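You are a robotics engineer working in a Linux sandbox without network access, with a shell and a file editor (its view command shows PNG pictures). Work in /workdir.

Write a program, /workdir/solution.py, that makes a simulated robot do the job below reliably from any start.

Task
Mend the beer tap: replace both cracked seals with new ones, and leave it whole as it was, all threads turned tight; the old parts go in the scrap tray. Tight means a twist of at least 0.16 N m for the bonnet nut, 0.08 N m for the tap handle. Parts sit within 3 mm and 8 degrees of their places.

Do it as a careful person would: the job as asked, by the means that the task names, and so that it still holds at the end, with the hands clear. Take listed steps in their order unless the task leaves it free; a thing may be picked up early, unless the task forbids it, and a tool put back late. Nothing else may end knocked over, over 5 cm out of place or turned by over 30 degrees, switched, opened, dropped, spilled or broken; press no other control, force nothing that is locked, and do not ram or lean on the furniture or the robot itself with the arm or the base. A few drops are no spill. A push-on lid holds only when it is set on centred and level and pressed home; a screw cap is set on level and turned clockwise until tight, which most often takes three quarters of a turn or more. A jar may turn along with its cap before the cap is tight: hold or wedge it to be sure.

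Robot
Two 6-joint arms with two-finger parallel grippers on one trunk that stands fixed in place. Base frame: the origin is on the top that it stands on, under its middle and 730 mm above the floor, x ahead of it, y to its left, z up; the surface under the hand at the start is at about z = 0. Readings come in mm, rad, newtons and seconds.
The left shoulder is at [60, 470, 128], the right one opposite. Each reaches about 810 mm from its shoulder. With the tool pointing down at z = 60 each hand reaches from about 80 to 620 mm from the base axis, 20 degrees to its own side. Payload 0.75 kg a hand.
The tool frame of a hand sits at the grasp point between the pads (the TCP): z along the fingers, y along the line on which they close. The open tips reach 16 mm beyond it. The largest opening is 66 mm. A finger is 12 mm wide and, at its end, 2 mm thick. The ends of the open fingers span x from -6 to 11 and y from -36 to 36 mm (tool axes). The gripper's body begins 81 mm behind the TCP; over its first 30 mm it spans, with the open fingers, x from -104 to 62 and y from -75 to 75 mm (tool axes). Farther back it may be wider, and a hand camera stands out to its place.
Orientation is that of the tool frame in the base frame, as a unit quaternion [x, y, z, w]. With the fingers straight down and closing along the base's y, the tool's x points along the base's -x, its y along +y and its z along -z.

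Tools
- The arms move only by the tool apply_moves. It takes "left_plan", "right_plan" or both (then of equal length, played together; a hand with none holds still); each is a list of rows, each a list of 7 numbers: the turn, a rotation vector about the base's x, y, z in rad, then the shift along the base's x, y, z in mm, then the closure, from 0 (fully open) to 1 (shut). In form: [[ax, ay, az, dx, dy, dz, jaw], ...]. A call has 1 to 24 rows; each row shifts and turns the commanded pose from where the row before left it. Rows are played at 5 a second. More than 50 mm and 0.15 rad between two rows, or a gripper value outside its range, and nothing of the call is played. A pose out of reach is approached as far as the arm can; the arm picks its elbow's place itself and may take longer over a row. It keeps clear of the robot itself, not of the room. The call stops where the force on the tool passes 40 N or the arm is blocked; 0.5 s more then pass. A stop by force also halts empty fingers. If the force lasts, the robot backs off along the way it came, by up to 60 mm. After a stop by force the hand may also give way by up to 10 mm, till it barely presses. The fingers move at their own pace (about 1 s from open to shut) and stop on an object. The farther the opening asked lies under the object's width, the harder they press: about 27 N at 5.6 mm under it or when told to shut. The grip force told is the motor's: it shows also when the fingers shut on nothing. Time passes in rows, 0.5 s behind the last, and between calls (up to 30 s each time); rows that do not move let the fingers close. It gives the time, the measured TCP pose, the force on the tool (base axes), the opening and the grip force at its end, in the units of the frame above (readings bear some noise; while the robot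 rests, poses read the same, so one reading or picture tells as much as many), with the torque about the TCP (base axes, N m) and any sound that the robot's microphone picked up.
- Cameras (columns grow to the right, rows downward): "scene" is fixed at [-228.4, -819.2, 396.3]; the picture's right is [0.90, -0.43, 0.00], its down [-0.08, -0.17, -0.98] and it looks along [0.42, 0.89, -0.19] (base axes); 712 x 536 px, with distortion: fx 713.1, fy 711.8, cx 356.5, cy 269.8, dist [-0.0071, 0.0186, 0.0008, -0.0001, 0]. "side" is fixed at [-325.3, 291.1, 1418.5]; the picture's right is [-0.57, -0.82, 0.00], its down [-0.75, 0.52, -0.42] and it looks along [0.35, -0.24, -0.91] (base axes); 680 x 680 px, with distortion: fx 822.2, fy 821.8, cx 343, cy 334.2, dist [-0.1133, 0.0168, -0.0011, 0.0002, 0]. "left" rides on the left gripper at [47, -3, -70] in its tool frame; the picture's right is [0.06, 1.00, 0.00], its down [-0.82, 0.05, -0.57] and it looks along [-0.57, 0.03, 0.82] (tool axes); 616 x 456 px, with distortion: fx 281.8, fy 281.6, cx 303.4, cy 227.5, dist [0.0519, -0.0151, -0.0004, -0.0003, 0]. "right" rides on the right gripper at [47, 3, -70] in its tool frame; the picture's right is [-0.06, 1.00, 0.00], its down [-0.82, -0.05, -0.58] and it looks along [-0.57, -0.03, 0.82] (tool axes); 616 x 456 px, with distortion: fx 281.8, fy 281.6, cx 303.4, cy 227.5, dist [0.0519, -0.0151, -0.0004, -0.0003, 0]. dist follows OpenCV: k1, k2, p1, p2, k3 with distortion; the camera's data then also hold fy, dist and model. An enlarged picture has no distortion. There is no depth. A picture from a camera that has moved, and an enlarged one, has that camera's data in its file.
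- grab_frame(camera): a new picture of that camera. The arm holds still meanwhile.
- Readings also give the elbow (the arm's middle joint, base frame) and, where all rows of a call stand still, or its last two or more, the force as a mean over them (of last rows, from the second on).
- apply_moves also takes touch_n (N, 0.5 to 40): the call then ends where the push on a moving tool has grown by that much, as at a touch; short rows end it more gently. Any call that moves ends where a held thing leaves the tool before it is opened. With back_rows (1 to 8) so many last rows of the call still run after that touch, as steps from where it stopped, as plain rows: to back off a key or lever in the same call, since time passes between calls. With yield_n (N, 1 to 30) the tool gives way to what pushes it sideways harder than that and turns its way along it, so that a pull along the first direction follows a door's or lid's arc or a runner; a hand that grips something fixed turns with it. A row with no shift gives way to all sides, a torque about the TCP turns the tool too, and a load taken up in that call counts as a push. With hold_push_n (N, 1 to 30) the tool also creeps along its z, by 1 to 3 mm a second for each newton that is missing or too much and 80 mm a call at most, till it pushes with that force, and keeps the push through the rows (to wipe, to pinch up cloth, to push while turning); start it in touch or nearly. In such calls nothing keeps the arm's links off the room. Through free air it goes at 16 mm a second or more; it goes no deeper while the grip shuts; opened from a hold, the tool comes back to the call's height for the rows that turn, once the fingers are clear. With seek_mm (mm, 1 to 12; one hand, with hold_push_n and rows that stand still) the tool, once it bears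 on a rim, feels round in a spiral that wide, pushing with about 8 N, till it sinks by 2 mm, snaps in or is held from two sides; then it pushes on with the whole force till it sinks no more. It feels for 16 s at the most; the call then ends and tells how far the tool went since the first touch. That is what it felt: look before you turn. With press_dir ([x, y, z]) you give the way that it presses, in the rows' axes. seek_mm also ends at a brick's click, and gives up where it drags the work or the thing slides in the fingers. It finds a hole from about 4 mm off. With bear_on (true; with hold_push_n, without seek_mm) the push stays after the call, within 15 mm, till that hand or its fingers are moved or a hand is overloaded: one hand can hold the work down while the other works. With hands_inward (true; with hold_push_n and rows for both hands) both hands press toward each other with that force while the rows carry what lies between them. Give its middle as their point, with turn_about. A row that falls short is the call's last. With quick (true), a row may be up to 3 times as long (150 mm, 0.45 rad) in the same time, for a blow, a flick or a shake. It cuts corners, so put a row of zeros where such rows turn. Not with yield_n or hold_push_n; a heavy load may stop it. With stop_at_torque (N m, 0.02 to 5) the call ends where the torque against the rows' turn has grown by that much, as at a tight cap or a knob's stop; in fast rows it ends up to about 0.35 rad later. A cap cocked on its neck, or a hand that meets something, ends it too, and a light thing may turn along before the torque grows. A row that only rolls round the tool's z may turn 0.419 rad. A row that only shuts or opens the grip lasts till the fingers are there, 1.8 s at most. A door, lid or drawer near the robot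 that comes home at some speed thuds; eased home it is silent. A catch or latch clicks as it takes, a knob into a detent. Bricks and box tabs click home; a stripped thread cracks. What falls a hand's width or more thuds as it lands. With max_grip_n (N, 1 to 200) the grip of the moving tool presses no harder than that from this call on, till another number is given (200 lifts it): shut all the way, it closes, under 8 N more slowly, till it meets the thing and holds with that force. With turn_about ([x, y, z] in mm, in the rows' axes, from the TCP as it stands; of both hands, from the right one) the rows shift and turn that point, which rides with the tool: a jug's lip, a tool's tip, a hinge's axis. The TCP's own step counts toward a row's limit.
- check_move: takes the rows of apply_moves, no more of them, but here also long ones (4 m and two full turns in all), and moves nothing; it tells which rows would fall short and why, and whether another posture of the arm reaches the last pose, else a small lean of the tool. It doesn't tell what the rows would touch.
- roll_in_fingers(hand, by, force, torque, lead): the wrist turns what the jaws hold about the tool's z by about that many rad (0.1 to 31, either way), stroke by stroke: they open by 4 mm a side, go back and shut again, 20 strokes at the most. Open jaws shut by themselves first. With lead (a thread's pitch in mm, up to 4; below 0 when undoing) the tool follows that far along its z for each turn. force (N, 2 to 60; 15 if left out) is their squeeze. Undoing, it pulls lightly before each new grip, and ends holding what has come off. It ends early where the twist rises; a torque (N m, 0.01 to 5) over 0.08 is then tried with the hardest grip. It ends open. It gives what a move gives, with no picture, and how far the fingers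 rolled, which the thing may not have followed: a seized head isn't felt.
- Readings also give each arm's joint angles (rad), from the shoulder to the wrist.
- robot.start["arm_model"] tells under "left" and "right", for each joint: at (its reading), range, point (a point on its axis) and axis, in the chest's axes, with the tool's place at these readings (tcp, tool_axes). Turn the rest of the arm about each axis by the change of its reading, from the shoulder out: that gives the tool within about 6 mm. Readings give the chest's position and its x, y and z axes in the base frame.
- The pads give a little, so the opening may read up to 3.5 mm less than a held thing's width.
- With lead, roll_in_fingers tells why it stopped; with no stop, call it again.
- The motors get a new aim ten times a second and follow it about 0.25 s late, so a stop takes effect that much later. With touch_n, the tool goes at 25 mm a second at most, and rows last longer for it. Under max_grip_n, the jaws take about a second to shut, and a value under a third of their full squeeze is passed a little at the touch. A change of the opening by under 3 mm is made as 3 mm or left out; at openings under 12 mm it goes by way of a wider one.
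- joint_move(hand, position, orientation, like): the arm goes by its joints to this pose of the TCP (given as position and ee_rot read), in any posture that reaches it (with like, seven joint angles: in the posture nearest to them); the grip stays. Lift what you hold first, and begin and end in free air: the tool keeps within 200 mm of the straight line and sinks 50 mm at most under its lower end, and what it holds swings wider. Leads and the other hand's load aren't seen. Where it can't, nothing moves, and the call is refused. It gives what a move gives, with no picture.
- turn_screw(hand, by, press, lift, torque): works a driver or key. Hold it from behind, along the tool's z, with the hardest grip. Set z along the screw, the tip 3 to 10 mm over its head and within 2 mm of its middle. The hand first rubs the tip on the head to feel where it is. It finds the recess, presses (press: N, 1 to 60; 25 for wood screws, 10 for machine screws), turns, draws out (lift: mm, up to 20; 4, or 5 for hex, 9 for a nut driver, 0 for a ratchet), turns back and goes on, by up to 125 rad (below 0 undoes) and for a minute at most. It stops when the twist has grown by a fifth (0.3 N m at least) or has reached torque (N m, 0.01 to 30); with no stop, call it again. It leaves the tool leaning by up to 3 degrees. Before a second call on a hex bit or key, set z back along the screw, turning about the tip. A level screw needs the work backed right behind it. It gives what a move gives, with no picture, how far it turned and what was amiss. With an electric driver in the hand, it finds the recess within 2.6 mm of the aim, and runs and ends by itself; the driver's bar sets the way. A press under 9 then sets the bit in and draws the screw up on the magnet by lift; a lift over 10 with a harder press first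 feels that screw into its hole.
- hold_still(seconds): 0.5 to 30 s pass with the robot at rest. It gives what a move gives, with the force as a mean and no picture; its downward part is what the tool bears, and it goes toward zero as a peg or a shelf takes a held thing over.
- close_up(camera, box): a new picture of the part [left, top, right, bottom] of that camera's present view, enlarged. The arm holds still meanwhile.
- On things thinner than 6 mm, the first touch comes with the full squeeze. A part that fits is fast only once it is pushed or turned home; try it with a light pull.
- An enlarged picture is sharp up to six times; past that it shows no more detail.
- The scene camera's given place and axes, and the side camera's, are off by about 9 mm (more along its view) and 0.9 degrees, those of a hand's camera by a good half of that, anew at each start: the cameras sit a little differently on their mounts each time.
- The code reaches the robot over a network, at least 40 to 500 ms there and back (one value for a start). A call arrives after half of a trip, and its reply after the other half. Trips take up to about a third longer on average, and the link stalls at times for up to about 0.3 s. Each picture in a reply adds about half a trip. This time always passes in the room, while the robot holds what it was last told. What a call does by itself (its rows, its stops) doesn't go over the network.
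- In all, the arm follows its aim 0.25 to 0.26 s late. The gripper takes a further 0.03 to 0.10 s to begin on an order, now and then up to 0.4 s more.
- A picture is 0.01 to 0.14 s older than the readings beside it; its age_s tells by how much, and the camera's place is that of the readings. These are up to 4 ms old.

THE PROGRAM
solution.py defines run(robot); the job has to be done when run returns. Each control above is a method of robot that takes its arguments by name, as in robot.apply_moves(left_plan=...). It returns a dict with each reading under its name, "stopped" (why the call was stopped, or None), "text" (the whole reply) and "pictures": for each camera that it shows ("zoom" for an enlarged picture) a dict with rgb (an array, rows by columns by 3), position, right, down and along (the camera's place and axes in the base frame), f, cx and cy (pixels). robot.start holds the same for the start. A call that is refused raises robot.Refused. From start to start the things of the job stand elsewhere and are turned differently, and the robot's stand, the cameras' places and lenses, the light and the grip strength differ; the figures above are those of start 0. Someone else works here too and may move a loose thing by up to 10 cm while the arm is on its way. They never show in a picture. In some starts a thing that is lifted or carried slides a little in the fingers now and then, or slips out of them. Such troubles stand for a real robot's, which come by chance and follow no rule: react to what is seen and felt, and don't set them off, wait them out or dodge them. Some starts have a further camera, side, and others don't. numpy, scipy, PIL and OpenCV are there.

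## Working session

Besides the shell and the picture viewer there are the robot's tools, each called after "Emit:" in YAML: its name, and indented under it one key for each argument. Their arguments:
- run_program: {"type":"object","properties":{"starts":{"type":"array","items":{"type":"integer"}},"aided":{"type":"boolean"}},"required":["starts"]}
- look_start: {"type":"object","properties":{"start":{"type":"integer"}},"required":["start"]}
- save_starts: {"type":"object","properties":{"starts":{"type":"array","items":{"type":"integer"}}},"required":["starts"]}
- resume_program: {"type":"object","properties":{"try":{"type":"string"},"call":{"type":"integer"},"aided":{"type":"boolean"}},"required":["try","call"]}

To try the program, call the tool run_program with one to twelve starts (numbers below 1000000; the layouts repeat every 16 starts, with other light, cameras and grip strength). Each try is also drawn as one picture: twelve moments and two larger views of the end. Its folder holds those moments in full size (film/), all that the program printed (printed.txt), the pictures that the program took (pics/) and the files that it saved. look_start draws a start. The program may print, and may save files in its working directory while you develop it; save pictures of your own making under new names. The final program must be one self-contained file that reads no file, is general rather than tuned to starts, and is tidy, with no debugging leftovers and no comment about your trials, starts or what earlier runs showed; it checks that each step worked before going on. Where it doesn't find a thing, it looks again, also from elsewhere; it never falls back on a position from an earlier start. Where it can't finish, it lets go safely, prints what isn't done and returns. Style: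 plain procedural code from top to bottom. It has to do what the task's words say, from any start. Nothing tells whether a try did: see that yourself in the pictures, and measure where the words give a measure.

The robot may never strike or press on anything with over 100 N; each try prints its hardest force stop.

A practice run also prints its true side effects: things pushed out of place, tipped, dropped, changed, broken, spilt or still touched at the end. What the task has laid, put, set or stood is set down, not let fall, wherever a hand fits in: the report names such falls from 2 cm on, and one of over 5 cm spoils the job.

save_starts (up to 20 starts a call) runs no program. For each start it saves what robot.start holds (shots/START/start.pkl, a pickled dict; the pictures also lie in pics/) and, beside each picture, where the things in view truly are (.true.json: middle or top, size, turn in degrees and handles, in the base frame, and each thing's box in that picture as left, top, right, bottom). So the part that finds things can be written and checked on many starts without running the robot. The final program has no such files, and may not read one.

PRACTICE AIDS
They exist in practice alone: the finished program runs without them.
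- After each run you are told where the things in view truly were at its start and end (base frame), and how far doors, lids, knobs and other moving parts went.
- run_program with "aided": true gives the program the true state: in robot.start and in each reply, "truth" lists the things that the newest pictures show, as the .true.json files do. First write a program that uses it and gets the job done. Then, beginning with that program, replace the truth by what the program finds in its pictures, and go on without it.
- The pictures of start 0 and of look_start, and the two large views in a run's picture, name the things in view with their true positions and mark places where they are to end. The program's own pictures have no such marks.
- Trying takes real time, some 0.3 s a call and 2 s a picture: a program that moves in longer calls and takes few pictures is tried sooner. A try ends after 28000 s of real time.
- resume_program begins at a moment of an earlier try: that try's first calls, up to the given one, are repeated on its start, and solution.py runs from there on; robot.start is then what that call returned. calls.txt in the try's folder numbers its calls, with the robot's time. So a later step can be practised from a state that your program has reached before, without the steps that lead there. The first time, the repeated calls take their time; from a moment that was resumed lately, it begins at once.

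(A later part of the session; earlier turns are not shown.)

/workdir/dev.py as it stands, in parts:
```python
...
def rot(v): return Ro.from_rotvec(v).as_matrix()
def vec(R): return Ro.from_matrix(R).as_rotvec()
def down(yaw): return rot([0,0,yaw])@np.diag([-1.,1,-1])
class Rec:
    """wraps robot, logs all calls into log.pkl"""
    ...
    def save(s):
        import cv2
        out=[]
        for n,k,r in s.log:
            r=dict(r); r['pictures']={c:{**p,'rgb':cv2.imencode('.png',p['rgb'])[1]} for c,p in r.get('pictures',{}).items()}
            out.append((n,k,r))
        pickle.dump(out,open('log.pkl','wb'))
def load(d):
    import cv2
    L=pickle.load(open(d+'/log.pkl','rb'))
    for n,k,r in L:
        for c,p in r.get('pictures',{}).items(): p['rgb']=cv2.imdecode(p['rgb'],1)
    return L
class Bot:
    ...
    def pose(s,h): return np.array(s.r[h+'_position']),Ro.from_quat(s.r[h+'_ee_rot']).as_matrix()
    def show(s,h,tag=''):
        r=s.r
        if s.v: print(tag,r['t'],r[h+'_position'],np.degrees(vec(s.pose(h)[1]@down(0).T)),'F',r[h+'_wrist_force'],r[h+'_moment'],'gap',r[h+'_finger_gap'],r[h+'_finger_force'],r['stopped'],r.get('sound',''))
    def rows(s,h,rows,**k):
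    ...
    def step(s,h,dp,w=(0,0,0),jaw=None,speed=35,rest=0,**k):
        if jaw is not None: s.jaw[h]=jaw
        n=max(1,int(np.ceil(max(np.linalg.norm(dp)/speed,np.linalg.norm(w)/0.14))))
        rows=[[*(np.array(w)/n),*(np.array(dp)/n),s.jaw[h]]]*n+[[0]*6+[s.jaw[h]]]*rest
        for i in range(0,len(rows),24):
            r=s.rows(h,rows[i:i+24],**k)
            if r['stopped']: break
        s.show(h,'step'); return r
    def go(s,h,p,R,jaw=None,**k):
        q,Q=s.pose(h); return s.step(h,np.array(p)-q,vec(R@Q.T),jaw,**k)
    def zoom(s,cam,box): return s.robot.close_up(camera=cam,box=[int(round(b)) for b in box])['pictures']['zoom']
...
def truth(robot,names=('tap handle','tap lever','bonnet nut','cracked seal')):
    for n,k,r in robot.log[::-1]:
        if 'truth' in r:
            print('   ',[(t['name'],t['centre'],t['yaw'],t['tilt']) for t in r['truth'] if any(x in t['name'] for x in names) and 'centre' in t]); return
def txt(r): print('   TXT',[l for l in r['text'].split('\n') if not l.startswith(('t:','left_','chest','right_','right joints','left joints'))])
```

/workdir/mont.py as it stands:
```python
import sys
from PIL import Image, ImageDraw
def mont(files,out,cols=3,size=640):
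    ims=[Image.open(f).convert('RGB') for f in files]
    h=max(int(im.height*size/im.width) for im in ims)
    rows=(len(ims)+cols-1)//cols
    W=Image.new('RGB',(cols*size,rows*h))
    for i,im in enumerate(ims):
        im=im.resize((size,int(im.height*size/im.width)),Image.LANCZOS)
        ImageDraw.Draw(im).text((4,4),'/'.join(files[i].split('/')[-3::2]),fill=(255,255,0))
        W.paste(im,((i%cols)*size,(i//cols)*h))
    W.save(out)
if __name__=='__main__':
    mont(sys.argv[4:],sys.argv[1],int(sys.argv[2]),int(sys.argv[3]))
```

Emit:
resume_program:
  try: "runs/006_start14"
  call: 8
  aided: true

```text
start 14: the program ran to its end; ended at 81 s after 49 calls; force stops 0; side effects: tap handle is still touched; picture: runs/007_start14/film.png
truly, at the start (base frame, mm): new seal middle [255.0, 259.0, 5.0], turned -88.0 degrees; tap lever middle [175.0, -50.0, 109.0], turned -90.0 degrees; new seal middle [227.0, 92.0, 5.0], turned -49.0 degrees; bonnet nut middle [175.0, -50.0, 103.0], turned -90.0 degrees; tap handle middle [175.0, -50.0, 175.0], turned -90.0 degrees; tap scrap top [193.0, -288.0, 4.0], turned -109.0 degrees; leaflet middle [399.0, -127.0, 133.0], turned -88.0 degrees; scrap tray middle [193.0, -288.0, 13.0], turned -109.0 degrees
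truly, at the end (base frame, mm): new seal middle [255.0, 259.0, 5.0], turned -88.0 degrees; tap lever middle [175.0, -51.0, 110.0], turned -86.0 degrees; new seal middle [227.0, 92.0, 5.0], turned -49.0 degrees; bonnet nut middle [175.0, -50.0, 103.0], turned -90.0 degrees; tap handle middle [175.0, -53.0, 180.0], turned 153.0 degrees; tap scrap top [193.0, -288.0, 4.0], turned -109.0 degrees; leaflet middle [399.0, -127.0, 133.0], turned -88.0 degrees; spares block middle [116.0, 138.0, 8.0], turned -86.0 degrees; scrap tray middle [193.0, -288.0, 13.0], turned -109.0 degrees
0.03] gap 36.8 0.1 None 
turned 57.5 [181.1, -48.1, 215.7] [ -1.95  32.38 173.91] F [-2.5, -12.7, -4.5] [0.67, -0.04, 0.0] gap 28.6 20.2 None 
   TXT []
    [('tap lever', [175.0, -51.0, 110.0], -84.0, 2), ('bonnet nut', [175.0, -50.0, 103.0], -90.0, 0), ('tap handle', [175.0, -54.0, 179.0], -100.0, 2)]
step 58.7 [180.7, -47.8, 215.9] [ -1.77  33.16 174.11] F [-3.3, -15.2, -9.7] [0.61, -0.03, 0.04] gap 28.6 19.2 None 
    [('tap lever', [175.0, -51.0, 110.0], -84.0, 2), ('bonnet nut', [175.0, -50.0, 103.0], -90.0, 0), ('tap handle', [175.0, -54.0, 179.0], -100.0, 2)]
step 59.9 [180.4, -48.1, 215.6] [ -1.77  32.98 174.14] F [4.5, 17.2, 14.1] [-0.2, 0.17, -0.02] gap 28.6 19.4 None 
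back 63.6 [179.0, -49.0, 213.1] [-22.84  -0.81  -1.85] F [-3.6, -15.8, -6.0] [0.24, -0.16, 0.06] gap 36.8 0.0 None 
turned 66.7 [180.9, -47.5, 215.9] [ -1.42  36.27 173.02] F [-1.3, -9.6, -2.6] [0.61, -0.07, 0.01] gap 29.1 22.5 None 
   TXT []
    [('tap lever', [175.0, -51.0, 110.0], -84.0, 2), ('bonnet nut', [175.0, -50.0, 103.0], -90.0, 0), ('tap handle', [175.0, -54.0, 179.0], 80.0, 2)]
step 67.9 [180.5, -47.4, 215.9] [ -1.42  36.36 173.47] F [-0.2, -5.5, -4.7] [0.46, -0.17, -0.05] gap 29.1 21.7 None 
    [('tap lever', [175.0, -51.0, 110.0], -84.0, 2), ('bonnet nut', [175.0, -50.0, 103.0], -90.0, 0), ('tap handle', [175.0, -54.0, 179.0], 80.0, 2)]
step 69.1 [180.0, -47.3, 216.0] [ -1.42  36.36 173.47] F [-0.1, 2.6, 2.4] [0.42, 0.05, 0.01] gap 29.1 22.0 None 
back 71.9 [178.7, -48.4, 213.0] [-24.37  -0.46  -1.96] F [3.0, 9.0, 5.4] [-0.3, 0.03, 0.04] gap 36.1 0.2 None 
turned 74.5 [181.5, -49.1, 213.9] [-12.41  28.13 127.96] F [4.8, 20.7, 12.9] [0.04, -0.24, -0.08] gap 28.6 20.2 None 
   TXT ['right hand out of reach, approached as far as the arm can: row 8 (row 8: joint 5 at its end (1 is at the shoulder); short by 3.0 mm and 0.384 rad)']
    [('tap lever', [175.0, -51.0, 110.0], -84.0, 2), ('bonnet nut', [175.0, -50.0, 103.0], -90.0, 0), ('tap handle', [176.0, -54.0, 180.0], -150.0, 2)]
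step 75.7 [181.5, -49.3, 213.9] [-12.28  28.02 128.39] F [5.4, 20.4, 7.9] [0.12, -0.33, -0.08] gap 28.6 19.5 None 
    [('tap lever', [175.0, -51.0, 110.0], -83.0, 2), ('bonnet nut', [175.0, -50.0, 103.0], -90.0, 0), ('tap handle', [176.0, -54.0, 180.0], -150.0, 3)]
step 76.9 [181.5, -49.4, 213.9] [-12.29  28.04 128.5 ] F [5.6, 21.6, 12.9] [-0.05, -0.31, -0.09] gap 28.8 19.7 None 
back 80.6 [177.5, -50.1, 211.0] [-24.22  -9.97 -45.72] F [-1.8, -7.5, -3.7] [0.31, 0.09, 0.06] gap 36.8 0.1 None
```

```bash
cd /workdir; grep -v TXT runs/007_start14/printed.txt | cut -c1-190 | sed "s/('bonnet nut[^)]*), //" | head -38; python3 mont.py tmp/m.png 6 320 $(ls runs/007_start14/pics/*zoom.png | tail -16 | head -12)
```

```text
 10.9 [178.8, -50.4, 208.0] [-2.29 -3.21 -1.61] F [-2.4, -13.1, -5.6] [0.33, 0.06, 0.03] gap 36.0 0.0 None 
turned 13.9 [179.6, -49.8, 209.8] [ -4.27   6.04 177.55] F [-1.4, -8.1, 0.1] [0.34, -0.02, -0.04] gap 27.6 19.4 None 
    [('tap lever', [175.0, -50.0, 110.0], -83.0, 1), ('tap handle', [176.0, -51.0, 176.0], 89.0, 1)]
step 15.1 [179.4, -50.2, 210.3] [ -4.1    6.94 177.87] F [-3.6, -12.8, -6.4] [0.46, -0.25, -0.02] gap 27.6 19.2 None 
    [('tap lever', [175.0, -50.0, 110.0], -83.0, 1), ('tap handle', [176.0, -51.0, 176.0], 89.0, 1)]
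step 16.3 [179.4, -50.0, 210.0] [ -4.1    6.94 177.87] F [1.0, 3.6, 5.4] [-0.6, 0.15, 0.0] gap 27.6 19.2 None 
back 19.6 [177.8, -50.2, 208.6] [-6.42 -2.29 -1.03] F [-4.2, -12.9, -5.2] [0.26, -0.2, 0.07] gap 36.6 0.1 None 
turned 22.6 [181.3, -49.4, 210.5] [ -3.55  12.08 177.15] F [0.8, 2.3, 3.3] [-0.14, 0.14, -0.06] gap 27.6 17.0 None 
    [('tap lever', [175.0, -51.0, 110.0], -83.0, 1), ('tap handle', [176.0, -51.0, 176.0], -96.0, 1)]
step 23.8 [179.9, -49.9, 211.2] [ -3.55  12.97 177.2 ] F [-3.1, -13.8, -10.5] [0.45, -0.16, 0.04] gap 27.6 18.0 None 
    [('tap lever', [174.0, -51.0, 110.0], -83.0, 1), ('tap handle', [175.0, -52.0, 177.0], -95.0, 1)]
step 25.0 [179.8, -49.7, 211.0] [ -3.56  12.98 177.31] F [1.6, 3.2, 4.6] [-0.48, 0.08, -0.07] gap 27.6 17.4 None 
back 28.2 [177.4, -49.9, 209.5] [-10.44  -2.06  -1.38] F [-3.8, -14.5, -6.2] [0.34, -0.03, 0.07] gap 36.6 0.1 None 
turned 31.3 [180.7, -49.4, 211.5] [ -3.38  17.95 176.65] F [-1.5, -10.4, -0.2] [0.52, -0.09, -0.02] gap 27.8 18.7 None 
    [('tap lever', [174.0, -51.0, 110.0], -83.0, 1), ('tap handle', [175.0, -52.0, 177.0], 80.0, 1)]
step 32.5 [179.3, -49.7, 212.1] [ -3.02  19.03 176.78] F [-3.0, -14.3, -10.2] [0.59, -0.13, 0.0] gap 27.8 19.2 None 
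    [('tap lever', [174.0, -51.0, 110.0], -83.0, 1), ('tap handle', [175.0, -52.0, 177.0], 81.0, 1)]
step 33.7 [179.3, -49.6, 211.6] [ -3.02  19.03 176.78] F [3.9, 12.9, 11.1] [-0.34, 0.19, -0.02] gap 27.8 18.8 None 
back 36.9 [177.3, -49.4, 210.2] [-14.25  -1.61  -1.26] F [-1.0, -5.7, -2.2] [0.02, 0.12, 0.0] gap 35.9 0.1 None 
turned 39.9 [180.8, -48.7, 213.4] [ -2.84  23.59 175.77] F [-1.4, -10.3, -3.7] [0.64, -0.05, 0.02] gap 28.1 18.4 None 
    [('tap lever', [174.0, -51.0, 110.0], -83.0, 1), ('tap handle', [175.0, -52.0, 177.0], -100.0, 1)]
step 41.1 [179.7, -47.6, 213.8] [ -2.49  24.71 175.96] F [-1.7, -6.6, -5.9] [0.65, -0.08, -0.02] gap 28.1 18.9 None 
    [('tap lever', [174.0, -51.0, 110.0], -83.0, 1), ('tap handle', [174.0, -52.0, 178.0], -99.0, 1)]
step 42.3 [179.6, -47.8, 213.3] [ -2.49  24.53 175.99] F [3.8, 16.0, 12.0] [-0.14, 0.17, -0.01] gap 28.1 19.0 None 
back 46.2 [178.2, -49.1, 210.8] [-17.38  -1.5   -1.5 ] F [1.0, 3.5, 4.6] [-0.32, -0.03, -0.03] gap 36.1 0.0 None 
turned 49.2 [180.6, -48.1, 213.3] [ -2.13  28.21 175.09] F [0.6, 3.5, 3.5] [0.24, 0.03, -0.05] gap 28.8 20.5 None 
    [('tap lever', [175.0, -51.0, 110.0], -84.0, 2), ('tap handle', [176.0, -53.0, 178.0], 82.0, 2)]
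step 50.4 [179.9, -47.8, 213.7] [ -2.13  28.96 175.2 ] F [-2.2, -10.8, -10.8] [0.63, -0.17, -0.01] gap 28.8 20.7 None 
    [('tap lever', [175.0, -51.0, 110.0], -84.0, 1), ('tap handle', [175.0, -53.0, 178.0], 83.0, 1)]
step 51.6 [179.6, -48.2, 213.3] [ -2.13  28.78 175.35] F [4.1, 18.3, 13.0] [-0.06, 0.1, -0.02] gap 28.8 20.4 None 
back 54.5 [177.9, -49.9, 212.5] [-20.03  -1.04  -1.73] F [-0.4, -4.2, 1.0] [-0.2, -0.05, -0.03] gap 36.8 0.1 None 
turned 57.5 [181.1, -48.1, 215.7] [ -1.95  32.38 173.91] F [-2.5, -12.7, -4.5] [0.67, -0.04, 0.0] gap 28.6 20.2 None 
    [('tap lever', [175.0, -51.0, 110.0], -84.0, 2), ('tap handle', [175.0, -54.0, 179.0], -100.0, 2)]
step 58.7 [180.7, -47.8, 215.9] [ -1.77  33.16 174.11] F [-3.3, -15.2, -9.7] [0.61, -0.03, 0.04] gap 28.6 19.2 None 
    [('tap lever', [175.0, -51.0, 110.0], -84.0, 2), ('tap handle', [175.0, -54.0, 179.0], -100.0, 2)]
step 59.9 [180.4, -48.1, 215.6] [ -1.77  32.98 174.14] F [4.5, 17.2, 14.1] [-0.2, 0.17, -0.02] gap 28.6 19.4 None 
back 63.6 [179.0, -49.0, 213.1] [-22.84  -0.81  -1.85] F [-3.6, -15.8, -6.0] [0.24, -0.16, 0.06] gap 36.8 0.0 None 
turned 66.7 [180.9, -47.5, 215.9] [ -1.42  36.27 173.02] F [-1.3, -9.6, -2.6] [0.61, -0.07, 0.01] gap 29.1 22.5 None 
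```

View /workdir/tmp/m.png

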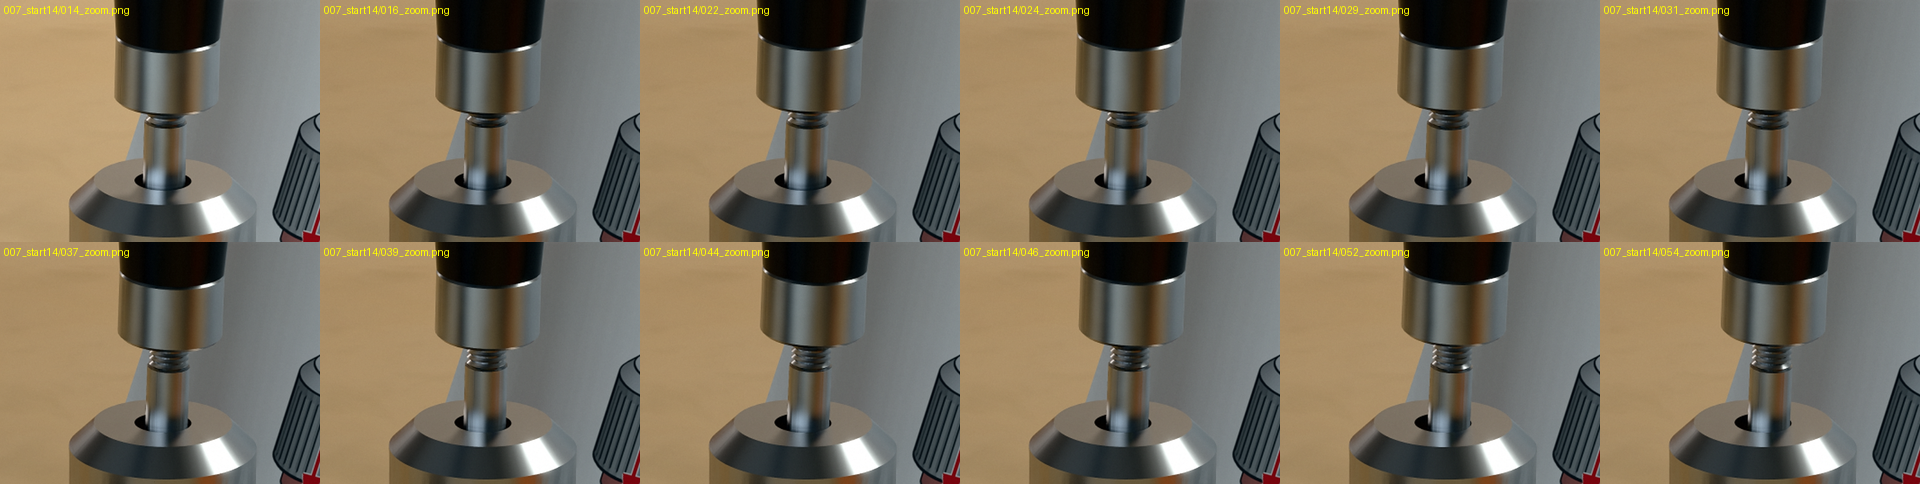

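```bash
cd /workdir; cat >> dev.py <<'E'
# ---- kinematics (j: waist, shoulder, elbow, roll, pitch, roll) all with right-arm sign convention
L1=np.hypot(300,60); A1=np.arctan2(60,300); L2=300.; L3=199.7
def ik(h,p,R):
    w=np.array(p)-L3*R[:,2]-[60,470 if h=='left' else -470,128]
    q1=np.arctan2(w[1],w[0]); r=np.hypot(w[0],w[1]); d=np.hypot(r,w[2])
    e=np.arccos(np.clip((d*d-L1*L1-L2*L2)/(2*L1*L2),-1,1))
    q2=np.arctan2(r,w[2])-np.arctan2(L2*np.sin(e),L1+L2*np.cos(e))
    F=rot([0,0,q1])@rot([0,q2+e,0]); M=F.T@R
    q5=np.arccos(M[2,2]); q4=np.arctan2(M[1,2],M[0,2]); q6=np.arctan2(M[2,1],-M[2,0])
    return np.array([q1,q2,e,q4,q5,q6])
def fk(h,q):
    F=rot([0,0,q[0]])@rot([0,q[1],0]); G=F@rot([0,q[2],0]); R=G@rot([0,0,q[3]])@rot([0,q[4],0])@rot([0,0,q[5]])
    return np.array([60,470 if h=='left' else -470,128])+L1*F[:,2]+L2*G[:,2]+L3*R[:,2],R
E
cat > solution.py <<'E'
import sys; sys.path.insert(0,'/workdir')
from dev import *
def run(robot):
    robot=Rec(robot)
    try: main(robot)
    finally: robot.save()
T=np.array([175,-50,0.])
def main(robot):
    B=Bot(robot); h='right'; B.v=False
    cp,cR=B.pose(h)
    def rep(tag):
        p,R=B.pose(h)
        print('%-8s %5.1f'%(tag,B.r['t']),p-cp,np.degrees(vec(R@cR.T)),'dq',(1000*(ik(h,p,R)-ik(h,cp,cR))).round(0),B.r[h+'_wrist_force'])
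    def to(p,R=None,**k):
        nonlocal cp,cR
        R=cR if R is None else R
        B.step(h,np.array(p)-cp,vec(R@cR.T),**k); cp=np.array(p,float); cR=R; rep('move')
    def wait(s):
        B.r=robot.hold_still(seconds=s); rep('wait')
    print(ik(h,cp,cR),B.r[h+'_joint angles'])
    P=np.array([120,-170,200.])
    to(P+[0,0,50],down(1.57)); wait(1); wait(3); wait(10)
    for d in ([0,0,-50],[0,0,50],[0,0,-10],[0,0,-10],[0,0,-10],[0,0,10],[0,0,10],[0,50,0],[0,-50,0],[50,0,0],[-50,0,0]):
        print(d); to(cp+d); wait(1); wait(4)
    for d in ([0,0,-50],[0,0,50],[0,50,0],[0,-50,0]):
        print('slow',d); to(cp+d,speed=3); wait(1)
    print('roll'); to(cp,down(0)); wait(1); to(cp,down(1.57)); wait(1)
    print('jaw'); to(cp,jaw=0.5); to(cp,jaw=0)
E
```

```text
(no output)
```

Emit:
run_program:
  starts: [14]

```text
start 14: the program ran to its end; ended at 132 s after 51 calls; force stops 0; side effects: none; picture: runs/008_start14/film.png
truly, at the start (base frame, mm): new seal middle [255.0, 259.0, 5.0], turned -88.0 degrees; tap lever middle [175.0, -50.0, 109.0], turned -90.0 degrees; new seal middle [227.0, 92.0, 5.0], turned -49.0 degrees; bonnet nut middle [175.0, -50.0, 103.0], turned -90.0 degrees; tap handle middle [175.0, -50.0, 175.0], turned -90.0 degrees; tap scrap top [193.0, -288.0, 4.0], turned -109.0 degrees; leaflet middle [399.0, -127.0, 133.0], turned -88.0 degrees; scrap tray middle [193.0, -288.0, 13.0], turned -109.0 degrees
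truly, at the end (base frame, mm): new seal middle [255.0, 259.0, 5.0], turned -88.0 degrees; tap lever middle [175.0, -50.0, 109.0], turned -90.0 degrees; new seal middle [227.0, 92.0, 5.0], turned -49.0 degrees; bonnet nut middle [175.0, -50.0, 103.0], turned -90.0 degrees; tap handle middle [175.0, -50.0, 175.0], turned -90.0 degrees; tap scrap top [193.0, -288.0, 4.0], turned -109.0 degrees; scrap tray middle [193.0, -288.0, 13.0], turned -109.0 degrees; leaflet middle [399.0, -127.0, 133.0], turned -88.0 degrees; spares block middle [116.0, 138.0, 8.0], turned -86.0 degrees
 -3.1  0.3] [-0.08  1.05 -0.12] dq [-11.  -7.   8.  18.   4.  -9.] [-0.1, -6.3, -3.7]
[0, -50, 0]
move      76.8 [-1.   2.  -1.4] [-0.57  1.05 -0.04] dq [ -6.  14. -10.  16.   9.  -5.] [1.7, 9.4, 4.8]
wait      78.5 [-1.3  1.  -1.7] [-0.65  1.13 -0.12] dq [-6. 12. -7. 17. 10. -4.] [1.3, 9.7, 4.5]
wait      83.1 [-1.3  0.7 -1.8] [-0.57  1.05 -0.04] dq [-6. 10. -4. 16.  7. -5.] [0.6, 7.6, 1.7]
[50, 0, 0]
move      84.1 [-1.6 -3.   0.7] [-0.08  1.05 -0.12] dq [-9. -6.  4. 17. 10. -7.] [-3.9, -7.1, -5.4]
wait      85.7 [-1.5 -2.7  0.9] [-0.08  1.05 -0.12] dq [-9. -5.  2. 17. 10. -7.] [-3.0, -6.4, -3.5]
wait      90.3 [-1.4 -2.1  1. ] [ 0.    1.13 -0.12] dq [-10.  -3.   0.  19.  10.  -7.] [-2.6, -5.2, -3.4]
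[-50, 0, 0]
move      91.3 [ 0.7 -0.2 -0.7] [-0.65  1.13 -0.12] dq [-13.  10.  -7.  17.  13. -11.] [1.6, 9.7, 5.5]
wait      93.0 [ 0.6 -0.4 -0.9] [-0.65  1.13 -0.12] dq [-13.   9.  -6.  17.  12. -11.] [1.8, 9.9, 3.7]
wait      97.6 [ 0.4 -1.  -0.8] [-0.65  1.13 -0.12] dq [-13.   7.  -4.  17.  12. -11.] [2.9, 7.8, 1.9]
slow [0, 0, -50]
move     101.6 [-1.  -0.9  4. ] [ 0.16  0.97 -0.12] dq [-9. -5. -8. 17. 14. -9.] [0.2, 1.4, 3.8]
wait     103.2 [-1.  -1.   3.7] [ 0.08  1.05 -0.12] dq [ -9.  -4.  -8.  18.  15. -10.] [0.2, 1.2, 3.8]
slow [0, 0, 50]
move     107.2 [-1.1 -1.1 -3.2] [-0.65  1.13  0.05] dq [-8.  5.  5. 17.  4. -9.] [-0.5, -2.1, -5.5]
wait     108.8 [-1.  -1.1 -2.9] [-0.65  1.13  0.05] dq [-9.  6.  4. 17.  5. -9.] [0.2, -1.1, -4.5]
slow [0, 50, 0]
move     112.9 [ 0.1 -3.9 -1.1] [-0.16  0.97 -0.12] dq [-11.  -9.  14.  16.   0.  -9.] [-1.0, -9.2, -6.2]
wait     114.5 [-0.3 -3.4 -0.3] [-0.16  0.97 -0.12] dq [-10.  -8.  10.  16.   3.  -7.] [-1.5, -7.9, -4.0]
slow [0, -50, 0]
move     118.5 [-1.5  0.9 -1.7] [-0.65  1.13 -0.12] dq [-6. 12. -6. 17. 10. -3.] [2.1, 10.9, 4.0]
wait     120.1 [-1.5  0.6 -1.7] [-0.65  1.13 -0.12] dq [-6. 11. -5. 17.  9. -4.] [1.5, 10.1, 3.3]
roll
move     123.1 [-0.2  0.3 -1. ] [-0.34 -0.34  0.  ] dq [ 5.  4. -1. -7.  1.  5.] [2.5, 8.2, 2.4]
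wait     124.7 [-0.2  0.1 -1. ] [-0.46 -0.34  0.  ] dq [ 6.  5. -1. -7.  3.  5.] [1.6, 7.6, 2.2]
move     127.8 [-1.9 -1.1 -1.4] [-0.49  0.81 -0.44] dq [-3.  2.  2. 12.  6.  5.] [0.2, 3.5, 0.1]
wait     129.4 [-1.9 -1.2 -1.3] [-0.4   0.73 -0.44] dq [-2.  1.  3. 11.  5.  6.] [1.3, 4.3, 0.3]
jaw
move     130.6 [-1.9 -1.2 -1.2] [-0.4   0.89  0.13] dq [-4.  1.  3. 14.  6. -6.] [0.9, 4.6, 1.0]
move     132.2 [-1.9 -1.3 -1.1] [-0.4   0.89  0.13] dq [-4.  1.  3. 14.  6. -6.] [-0.4, -4.2, -1.4]
```

```bash
cd /workdir; cat runs/008_start14/printed.txt | head -24
```

```text
[ 0.86  0.23  1.04 -0.    1.89  0.86] [0.86, 0.031, 0.0, 1.236, 0.0, 1.887, 0.857]
move       3.0 [ 1.3  0.  -1.3] [-0.65  0.97 -0.44] dq [-13.  10.  -6.  14.  10.  -5.] [3.2, 9.8, 5.2]
wait       4.6 [ 1.2 -0.1 -1.4] [-0.65  0.97 -0.44] dq [-13.  10.  -5.  14.  10.  -5.] [2.2, 9.5, 4.0]
wait       8.2 [ 1.  -0.3 -1.5] [-0.65  0.97 -0.44] dq [-13.   9.  -4.  14.  10.  -4.] [1.8, 7.9, 4.2]
wait      18.9 [ 0.5 -0.5 -1.2] [-0.65  0.97 -0.44] dq [-11.   8.  -4.  14.  11.  -3.] [1.7, 5.3, 1.1]
[0, 0, -50]
move      19.9 [ 0.1 -1.6  1.9] [-0.4   1.05 -0.36] dq [-12.   1.  -7.  17.  17.  -8.] [1.0, 6.2, 4.7]
wait      21.5 [-0.4 -2.2  0.8] [-0.4   1.05 -0.36] dq [-11.  -1.  -2.  17.  13.  -7.] [2.0, 6.6, 4.3]
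wait      26.1 [-0.6 -2.5  0.5] [-0.4   1.05 -0.36] dq [-11.  -2.   0.  17.  12.  -6.] [1.4, 5.7, 2.2]
[0, 0, 50]
move      27.1 [-0.8 -1.9 -3.4] [-0.81  1.13 -0.12] dq [-9.  4.  7. 17.  6. -7.] [0.2, -0.2, -4.5]
wait      28.7 [-0.7 -1.8 -2.4] [-0.73  1.05 -0.12] dq [-9.  4.  4. 15.  8. -6.] [-0.1, -0.5, -5.4]
wait      33.4 [-0.8 -1.5 -1.5] [-0.57  1.05 -0.12] dq [-9.  3.  2. 16.  8. -6.] [0.5, -0.2, -3.7]
[0, 0, -10]
move      34.2 [-0.7 -1.3 -0.4] [-0.65  1.13 -0.12] dq [-10.   5.  -4.  17.  14.  -7.] [2.3, 8.3, 4.7]
wait      35.8 [-0.8 -1.4 -0.6] [-0.65  1.13 -0.12] dq [-10.   5.  -3.  17.  13.  -7.] [3.1, 7.7, 4.0]
wait      40.4 [-0.9 -1.7 -0.8] [-0.49  1.13 -0.12] dq [-10.   2.   1.  18.  10.  -7.] [1.3, 6.8, 2.2]
[0, 0, -10]
move      41.2 [-0.9 -1.2  0.6] [-0.4   1.05 -0.12] dq [-9.  2. -4. 17. 13. -7.] [1.3, 7.3, 3.9]
wait      42.8 [-0.9 -1.3  0.3] [-0.4   1.05 -0.12] dq [-9.  2. -3. 17. 12. -7.] [1.0, 6.4, 3.8]
wait      47.4 [-1.  -1.5  0.1] [-0.4   1.05 -0.12] dq [-9.  1. -2. 17. 11. -7.] [0.9, 5.2, 2.0]
[0, 0, -10]
move      48.3 [-0.8 -0.9  2.1] [-0.08  1.05 -0.12] dq [-10.  -0.  -6.  18.  12.  -8.] [1.8, 4.3, 4.4]
wait      49.9 [-0.8 -0.9  1.8] [-0.16  0.97 -0.12] dq [-9.  0. -6. 16. 12. -7.] [1.8, 4.3, 3.4]
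```

```bash
cd /workdir; cat > dq.py <<'E'
from dev import *
import sys
L=load(sys.argv[1]); h=sys.argv[2] if len(sys.argv)>2 else 'right'
r=L[0][2]; cp=np.array(r[h+'_position']); cR=Ro.from_quat(r[h+'_ee_rot']).as_matrix()
for n,k,r in L[1:]:
    if n=='apply_moves' and h+'_plan' in k:
        for row in k[h+'_plan']: cp=cp+row[3:6]; cR=rot(row[:3])@cR
    if h+'_position' in r:
        p=np.array(r[h+'_position']); R=Ro.from_quat(r[h+'_ee_rot']).as_matrix()
        print(n[:6],r['t'],cp,p-cp,(1000*(ik(h,p,R)-ik(h,cp,cR))).round(0),r[h+'_wrist_force'],r[h+'_moment'],[l for l in r['text'].split('\n') if not l.startswith(('t:','left','chest','right'))])
E
python3 dq.py runs/006_start14; python3 dq.py runs/005_start14 | head -14
```

```text
apply_ 3.2 [178. -47. 247.] [ 1.5 -1.4 -0.8] [-11.   5.  -5.  14.  11.  -3.] [0.6, -2.2, 1.2] [-0.3, 0.18, 0.02] []
apply_ 4.2 [176.5 -45.6 247.8] [ 1.3 -1.  -1.3] [-12.  10. -11.  18.  18.  -8.] [0.3, 0.0, 0.5] [-0.24, 0.2, -0.03] []
apply_ 5.3 [176.7 -46.  248.3] [ 1.1  0.  -2.3] [-10.  15. -15.  16.  19. -10.] [2.1, 6.1, 5.0] [-0.27, 0.17, 0.0] []
apply_ 6.5 [176.9 -47.  202.3] [ 0.3  1.4 -7.6] [ -6.  25. -11.  14.  12. -10.] [4.6, 16.9, 3.7] [-0.3, 0.14, 0.02] []
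apply_ 7.5 [177.7 -48.4 207.6] [-0.8  1.8 -8.6] [-2. 25. -9. 11. 10. -6.] [1.9, 10.7, 1.4] [-0.05, 0.01, -0.02] []
apply_ 8.5 [178.8 -48.8 208.6] [-1.2  1.4 -8.6] [-1. 21. -3.  9.  6. -6.] [1.6, 8.6, -1.3] [0.13, -0.14, -0.02] []
apply_ 11.5 [178.8 -48.8 208.6] [-1.1  1.1 -7.9] [-1. 20. -4.  9.  7. -6.] [0.3, 2.5, 0.1] [0.33, 0.0, 0.0] []
roll_i 81.3 [178.8 -48.8 208.6] [-2.3  1.5 -0.3] [    1.    16.   -23.    12.    24. -2419.] [-1.6, -7.2, -4.4] [0.27, 0.05, 0.0] ['fingers rolled: -2.653', 'strokes: 5']
roll_i 120.1 [178.8 -48.8 208.6] [-1.7  0.  -2.2] [    4.    16.   -16.    -0.    24. -2697.] [-1.4, -3.4, 0.0] [0.38, 0.01, -0.02] ['fingers rolled: -1.1', 'strokes: 4', 'stopped: the arm has no room for the strokes']
apply_ 3.0 [ 175. -200.  250.] [ 0.9 -0.1 -0.5] [-14.  13. -11.  16.  17.  -4.] [5.0, 8.6, 5.2] [-0.29, 0.16, 0.02] []
apply_ 4.4 [ 175. -200.  250.] [ 0.7 -0.4 -0.7] [-14.  12.  -9.  16.  17.  -4.] [3.8, 8.6, 4.1] [-0.22, 0.18, -0.03] []
apply_ 6.6 [ 175. -200.  250.] [ 1.1 -0.2 -0.7] [-14.  11.  -8.  15.  13.  -7.] [4.3, 7.9, 3.9] [-0.22, 0.22, -0.02] []
apply_ 8.8 [ 175. -200.  250.] [ 1.1 -0.3 -0.7] [-14.  11.  -8.  15.  13. -13.] [2.3, 4.7, 0.6] [0.07, -0.08, 0.0] []
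apply_ 11.9 [ 175. -200.  250.] [ 0.9  0.2 -0.7] [-12.  11.  -8.  14.  11. -14.] [-0.7, 0.8, -0.7] [0.07, -0.13, -0.04] []
apply_ 13.4 [ 174.1 -150.2  240.7] [-2.9 -3.1 -1.5] [-4. -3.  9. 16.  9. -1.] [-2.2, -8.5, -4.5] [-0.25, 0.21, 0.01] []
apply_ 15.3 [177.9 -76.9 246.5] [-1.3 -2.  -2. ] [-5. -5. 13. 15. -3. -3.] [-2.6, -10.8, -6.9] [0.31, 0.01, 0.03] []
apply_ 17.9 [176.3 -48.  252. ] [-0.5 -2.3 -1. ] [-7.  7. -7. 15. 22. -2.] [-3.7, -13.0, -7.4] [0.28, -0.17, 0.0] []
apply_ 19.9 [175.5 -47.7 251. ] [ 0.3 -1.1 -1.5] [-10.   7.  -6.  18.  14.  -5.] [1.9, 6.7, 5.7] [-0.27, 0.07, 0.01] []
apply_ 22.4 [174.7 -48.9 251.5] [-0.2 -0.6 -2.2] [-5.  0.  7. 12. -2. -4.] [1.2, -1.1, 0.3] [0.12, 0.13, 0.03] []
apply_ 24.8 [175.2 -49.4 252.2] [-1.2 -0.3 -4.2] [ 1.  2. 12.  4. -5. -5.] [2.9, 11.2, 6.1] [-0.34, -0.04, 0.01] []
apply_ 27.2 [176.2 -49.7 254.2] [-1.2  0.1 -6.9] [  6.   4.  18.  -7. -10.   0.] [2.2, 6.7, 1.1] [0.03, 0.04, 0.05] []
apply_ 29.9 [ 136.2 -110.1  251.9] [-0.2 -0.1 -4.9] [-2.  9.  6.  4.  1.  8.] [3.1, 13.2, 5.4] [-0.31, -0.04, -0.03] []
apply_ 32.1 [ 155.2 -159.9  164.9] [-2.6 -1.6 -1.1] [-1.  3.  0. 12. 11. -4.] [1.5, 8.9, 1.3] [-0.15, -0.08, 0.0] []
```

```bash
cd /workdir; cat >> dev.py <<'E'
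class Bot2(Bot):
    """tracks the commanded pose"""
    def __init__(s,robot,cmd=None):
        super().__init__(robot); s.cmd={h:s.pose(h) for h in ('left','right')}
        if cmd: s.cmd.update(cmd)
    def rows(s,h,rows,**k):
        for i in range(0,len(rows),24):
            r=super().rows(h,rows[i:i+24],**k); p,R=s.cmd[h]
            for q in rows[i:i+24]: p=p+q[3:6]; R=rot(q[:3])@R
            s.cmd[h]=s.pose(h) if r['stopped'] else (p,R)
            if r['stopped']: break
        return r
    def to(s,h,p,R,jaw=None,**k):
        q,Q=s.cmd[h]; return s.step(h,np.array(p)-q,vec(R@Q.T),jaw,**k)
    def roll(s,h,a,jaw,dz=0):
        ax=-s.cmd[h][1][:,2]; n=int(np.ceil(abs(a)/0.4))
        return [[*(ax*a/n),0,0,dz/n,jaw]]*n
    def dump(s): pickle.dump((s.cmd,s.jaw),open('cmd.pkl','wb'))
    def restore(s,d): s.cmd,s.jaw=pickle.load(open(f'/workdir/runs/{d}/cmd.pkl','rb'))
def stay(jaw,n=1): return [[0]*6+[jaw]]*n
E
cat > solution.py <<'E'
import sys; sys.path.insert(0,'/workdir')
from dev import *
def run(robot):
    robot=Rec(robot); B=Bot2(robot)
    try: main(robot,B)
    finally: robot.save(); B.dump()
T=np.array([175,-50,0.])
def main(robot,B):
    h='right'
    E=rot(np.radians([1.2,1.6,1.3])); off=np.array([-3,-3,-2.])
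    def at(p,yaw,n=1,**k):
        B.to(h,np.array(p)-off,E.T@down(yaw),rest=1,**k)
        for i in range(n): B.go(h,np.array(p)-off,E.T@down(yaw),rest=1)
    def look(z=150,w=24):
        u,v=385,325+(140-z)*0.71
        B.zoom('scene',[u-w,v-w*.75,u+w,v+w*.75]); truth(robot,('handle','lever'))
    at(T+[0,0,245],0,n=0,jaw=0.3)
    at(T+[0,0,198],0,speed=8)
    for i in range(16):
        B.rows(h,stay(1)+B.roll(h,3.14,1,0.62)+stay(1),max_grip_n=20); B.show(h,'turned'); txt(B.r)
        if i>=9:
            B.step(h,[0,0,6],jaw=1,rest=1); look(145)
            z=[t['centre'][2] for t in robot.log[-1][2].get('truth',B.r['truth']) if t['name']=='tap handle']
            if z and z[0]>184: break
            B.step(h,[0,0,-6],jaw=1,rest=1)
        B.rows(h,stay(.45)+B.roll(h,-3.14,.45)+stay(.45)); B.show(h,'back')
E
```

```text
(no output)
```

Emit:
run_program:
  starts: [14]
  aided: true

```text
start 14: the program ran to its end; ended at 71 s after 24 calls; force stops 0; side effects: tap handle is still touched; picture: runs/009_start14/film.png
truly, at the start (base frame, mm): new seal middle [255.0, 259.0, 5.0], turned -88.0 degrees; tap lever middle [175.0, -50.0, 109.0], turned -90.0 degrees; new seal middle [227.0, 92.0, 5.0], turned -49.0 degrees; bonnet nut middle [175.0, -50.0, 103.0], turned -90.0 degrees; tap handle middle [175.0, -50.0, 175.0], turned -90.0 degrees; tap scrap top [193.0, -288.0, 4.0], turned -109.0 degrees; leaflet middle [399.0, -127.0, 133.0], turned -88.0 degrees; scrap tray middle [193.0, -288.0, 13.0], turned -109.0 degrees
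truly, at the end (base frame, mm): new seal middle [255.0, 259.0, 5.0], turned -88.0 degrees; tap lever middle [175.0, -50.0, 109.0], turned -85.0 degrees; new seal middle [227.0, 92.0, 5.0], turned -49.0 degrees; bonnet nut middle [175.0, -50.0, 103.0], turned -90.0 degrees; tap handle middle [177.0, -48.0, 194.0], turned -135.0 degrees; tap scrap top [193.0, -288.0, 4.0], turned -109.0 degrees; leaflet middle [399.0, -127.0, 133.0], turned -88.0 degrees; spares block middle [116.0, 138.0, 8.0], turned -86.0 degrees; scrap tray middle [193.0, -288.0, 13.0], turned -109.0 degrees
0 None 
turned 8.3 [179.4, -47.7, 201.1] [ -0.89   4.27 177.77] F [-1.0, -5.7, 0.1] [-0.37, 0.24, -0.06] gap 27.1 19.0 None 
   TXT []
back 11.9 [179.6, -45.6, 194.4] [-2.18 -1.37 -1.26] F [2.9, 8.0, 0.1] [0.11, -0.03, 0.02] gap 36.1 0.1 None 
turned 15.2 [179.6, -48.2, 195.5] [ -0.36   5.34 177.86] F [-3.8, -12.3, -6.4] [0.42, -0.07, 0.01] gap 25.9 17.5 None 
   TXT []
back 18.8 [180.0, -45.1, 194.1] [-2.18 -1.49 -1.26] F [4.0, 14.5, 2.5] [-0.12, 0.18, 0.0] gap 36.0 0.2 None 
turned 21.9 [179.1, -48.3, 195.6] [ -0.36   5.52 177.85] F [-3.6, -14.9, -8.5] [0.46, -0.04, 0.02] gap 25.8 19.6 None 
   TXT []
back 25.5 [180.7, -46.0, 195.2] [-2.06 -1.26 -1.26] F [1.4, 4.4, -3.0] [0.28, -0.05, 0.0] gap 35.9 0.1 None 
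turned 28.7 [178.9, -48.5, 196.6] [ -0.54   5.53 178.19] F [-4.3, -15.0, -8.4] [0.38, -0.23, -0.04] gap 25.9 17.7 None 
   TXT []
back 32.6 [180.1, -45.8, 196.3] [-2.06 -1.37 -1.15] F [1.9, 4.8, -3.4] [0.34, 0.0, 0.04] gap 35.9 0.1 None 
turned 36.0 [179.2, -48.4, 197.9] [ -0.36   5.52 177.97] F [-3.0, -15.5, -7.5] [0.33, -0.06, -0.05] gap 25.9 17.5 None 
   TXT []
back 39.7 [179.5, -44.6, 197.3] [-2.06 -1.37 -1.37] F [2.6, 10.2, -0.7] [0.15, 0.05, 0.05] gap 36.0 0.1 None 
turned 42.7 [179.1, -48.1, 198.5] [ -0.18   5.53 178.08] F [-4.3, -15.4, -15.2] [0.41, -0.04, -0.01] gap 25.9 17.3 None 
   TXT []
back 46.4 [180.2, -45.5, 197.9] [-2.18 -1.37 -1.26] F [3.5, 11.6, 0.7] [0.0, 0.04, 0.01] gap 36.1 0.1 None 
turned 49.6 [179.2, -48.1, 199.0] [ -0.53   5.17 177.98] F [-2.8, -11.4, -5.9] [0.31, -0.06, -0.01] gap 25.9 18.2 None 
   TXT []
back 53.3 [180.4, -44.9, 199.6] [-2.18 -1.6  -1.15] F [3.0, 13.3, 1.3] [0.11, 0.01, 0.02] gap 36.0 0.0 None 
turned 56.3 [179.4, -48.0, 200.8] [ -0.53   5.17 177.98] F [-2.0, -10.1, -4.5] [0.28, -0.04, -0.02] gap 26.2 18.1 None 
   TXT []
back 59.9 [180.5, -44.8, 199.3] [-2.06 -1.37 -1.15] F [4.6, 12.8, 1.4] [-0.16, 0.14, 0.03] gap 36.3 0.0 None 
turned 63.0 [178.5, -47.3, 207.4] [ -0.54   4.1  178.46] F [-3.3, -14.0, -5.5] [0.3, -0.05, 0.0] gap 26.1 19.7 None 
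   TXT []
back 66.7 [180.4, -45.0, 200.5] [-2.18 -1.6  -1.37] F [4.3, 11.6, 1.5] [-0.15, 0.13, 0.03] gap 36.1 0.0 None 
turned 69.8 [178.5, -47.2, 208.7] [ -0.36   4.1  178.12] F [-2.3, -7.6, -2.8] [0.04, 0.06, -0.04] gap 26.2 19.4 None 
   TXT []
step 70.8 [178.6, -46.8, 214.6] [ -0.53   3.92 178.24] F [-3.5, -11.5, -5.9] [0.25, -0.07, 0.0] gap 26.2 19.4 None 
    [('tap lever', [175.0, -50.0, 109.0], -85.0, 0), ('tap handle', [177.0, -48.0, 194.0], -135.0, 2)]
```

```bash
cd /workdir; grep -v 'TXT \[\]' runs/009_start14/printed.txt | head -32; python3 mont.py tmp/m.png 5 380 $(ls runs/009_start14/pics/*zoom.png)
```

```text
step 2.0 [175.7, -52.3, 245.4] [-1.49 -1.83 -1.15] F [-2.2, -12.3, -4.4] [-0.32, 0.19, 0.06] gap 46.0 0.0 None 
step 4.0 [176.8, -48.9, 199.0] [-1.37 -1.83 -1.15] F [2.0, 7.4, 4.2] [-0.25, 0.18, -0.01] gap 46.0 0.0 None 
step 5.1 [177.2, -48.2, 200.1] [-1.26 -1.95 -1.15] F [-2.9, -11.6, -4.7] [0.34, 0.01, 0.06] gap 46.0 0.0 None 
turned 8.3 [179.4, -47.7, 201.1] [ -0.89   4.27 177.77] F [-1.0, -5.7, 0.1] [-0.37, 0.24, -0.06] gap 27.1 19.0 None 
back 11.9 [179.6, -45.6, 194.4] [-2.18 -1.37 -1.26] F [2.9, 8.0, 0.1] [0.11, -0.03, 0.02] gap 36.1 0.1 None 
turned 15.2 [179.6, -48.2, 195.5] [ -0.36   5.34 177.86] F [-3.8, -12.3, -6.4] [0.42, -0.07, 0.01] gap 25.9 17.5 None 
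back 18.8 [180.0, -45.1, 194.1] [-2.18 -1.49 -1.26] F [4.0, 14.5, 2.5] [-0.12, 0.18, 0.0] gap 36.0 0.2 None 
turned 21.9 [179.1, -48.3, 195.6] [ -0.36   5.52 177.85] F [-3.6, -14.9, -8.5] [0.46, -0.04, 0.02] gap 25.8 19.6 None 
back 25.5 [180.7, -46.0, 195.2] [-2.06 -1.26 -1.26] F [1.4, 4.4, -3.0] [0.28, -0.05, 0.0] gap 35.9 0.1 None 
turned 28.7 [178.9, -48.5, 196.6] [ -0.54   5.53 178.19] F [-4.3, -15.0, -8.4] [0.38, -0.23, -0.04] gap 25.9 17.7 None 
back 32.6 [180.1, -45.8, 196.3] [-2.06 -1.37 -1.15] F [1.9, 4.8, -3.4] [0.34, 0.0, 0.04] gap 35.9 0.1 None 
turned 36.0 [179.2, -48.4, 197.9] [ -0.36   5.52 177.97] F [-3.0, -15.5, -7.5] [0.33, -0.06, -0.05] gap 25.9 17.5 None 
back 39.7 [179.5, -44.6, 197.3] [-2.06 -1.37 -1.37] F [2.6, 10.2, -0.7] [0.15, 0.05, 0.05] gap 36.0 0.1 None 
turned 42.7 [179.1, -48.1, 198.5] [ -0.18   5.53 178.08] F [-4.3, -15.4, -15.2] [0.41, -0.04, -0.01] gap 25.9 17.3 None 
back 46.4 [180.2, -45.5, 197.9] [-2.18 -1.37 -1.26] F [3.5, 11.6, 0.7] [0.0, 0.04, 0.01] gap 36.1 0.1 None 
turned 49.6 [179.2, -48.1, 199.0] [ -0.53   5.17 177.98] F [-2.8, -11.4, -5.9] [0.31, -0.06, -0.01] gap 25.9 18.2 None 
back 53.3 [180.4, -44.9, 199.6] [-2.18 -1.6  -1.15] F [3.0, 13.3, 1.3] [0.11, 0.01, 0.02] gap 36.0 0.0 None 
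turned 56.3 [179.4, -48.0, 200.8] [ -0.53   5.17 177.98] F [-2.0, -10.1, -4.5] [0.28, -0.04, -0.02] gap 26.2 18.1 None 
back 59.9 [180.5, -44.8, 199.3] [-2.06 -1.37 -1.15] F [4.6, 12.8, 1.4] [-0.16, 0.14, 0.03] gap 36.3 0.0 None 
turned 63.0 [178.5, -47.3, 207.4] [ -0.54   4.1  178.46] F [-3.3, -14.0, -5.5] [0.3, -0.05, 0.0] gap 26.1 19.7 None 
back 66.7 [180.4, -45.0, 200.5] [-2.18 -1.6  -1.37] F [4.3, 11.6, 1.5] [-0.15, 0.13, 0.03] gap 36.1 0.0 None 
turned 69.8 [178.5, -47.2, 208.7] [ -0.36   4.1  178.12] F [-2.3, -7.6, -2.8] [0.04, 0.06, -0.04] gap 26.2 19.4 None 
step 70.8 [178.6, -46.8, 214.6] [ -0.53   3.92 178.24] F [-3.5, -11.5, -5.9] [0.25, -0.07, 0.0] gap 26.2 19.4 None 
    [('tap lever', [175.0, -50.0, 109.0], -85.0, 0), ('tap handle', [177.0, -48.0, 194.0], -135.0, 2)]
```

View /workdir/tmp/m.png

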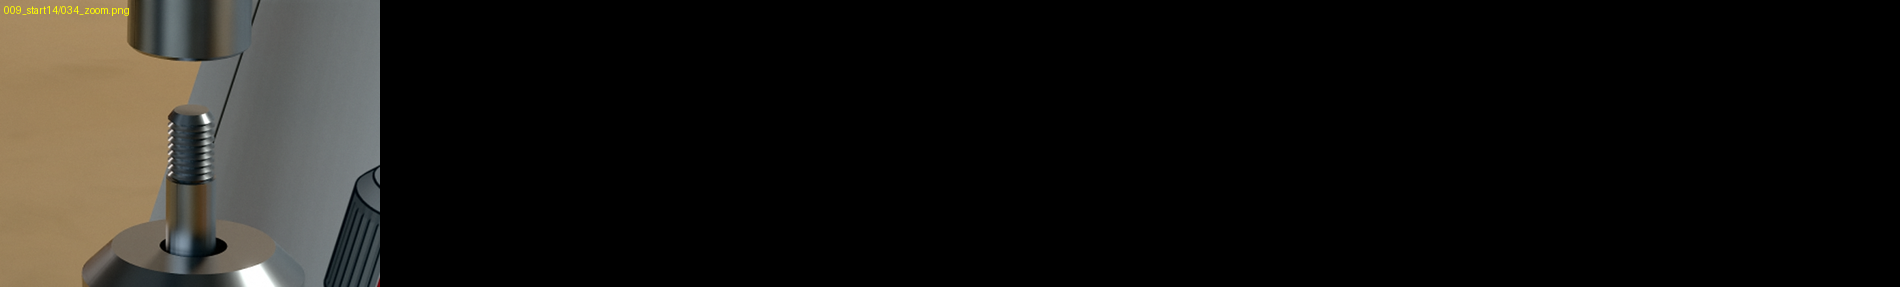

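```bash
cd /workdir; cat > solution.py <<'E'
import sys; sys.path.insert(0,'/workdir')
from dev import *
def run(robot):
    robot=Rec(robot); B=Bot2(robot); B.restore('009_start14')
    try: main(robot,B)
    finally: robot.save(); B.dump()
T=np.array([175,-50,0.])
def main(robot,B):
    h='right'
    E=rot(np.radians([1.2,1.6,1.3])); off=np.array([-3,-3,-2.])
    def at(p,yaw,n=1,**k):
        B.to(h,np.array(p)-off,E.T@down(yaw),rest=1,**k)
        for i in range(n): B.go(h,np.array(p)-off,E.T@down(yaw),rest=1)
    def look(z=150,w=24):
        u,v=385,325+(140-z)*0.71
        B.zoom('scene',[u-w,v-w*.75,u+w,v+w*.75]); truth(robot,('handle','lever','nut','crack'))
    B.jaw[h]=1
    at(T+[0,0,225],2.0,n=0); at(T+[0,0,225],0.8,n=0)
    B.zoom(h,[150,20,450,242])
    at([110,-170,225],0,n=0)
    at([110,-170,75],0,n=1)
    B.zoom(h,[150,20,450,242])
    for i in range(7):
        B.step(h,[0,0,-3],rest=1)
    B.step(h,[0,0,0],jaw=0.4,rest=2)
    B.zoom(h,[150,20,450,242]); truth(robot,('handle','lever','nut','crack'))
    B.step(h,[0,0,130])
    at(T+[0,0,190],0,n=0,jaw=0.15)
    B.zoom(h,[150,20,450,242])
    at(T+[0,0,112],0,speed=8)
    B.zoom(h,[150,20,450,242]); look(110,40)
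    for i in range(16):
        B.rows(h,stay(1)+B.roll(h,3.14,1,0.75)+stay(1),max_grip_n=30); B.show(h,'turned')
        B.step(h,[0,0,8],jaw=1,rest=1)
        if i%2: look(100,30)
        truth(robot,('nut','lever'))
        z=[t['centre'][2] for t in B.r['truth'] if t['name']=='bonnet nut']
        if z and z[0]>105.5+0.75*(i+1): break
        B.step(h,[0,0,-8],jaw=1,rest=1)
        B.rows(h,stay(.25)+B.roll(h,-3.14,.25)+stay(.25)); B.show(h,'back')
    look(100,30)
E
```

```text
(no output)
```

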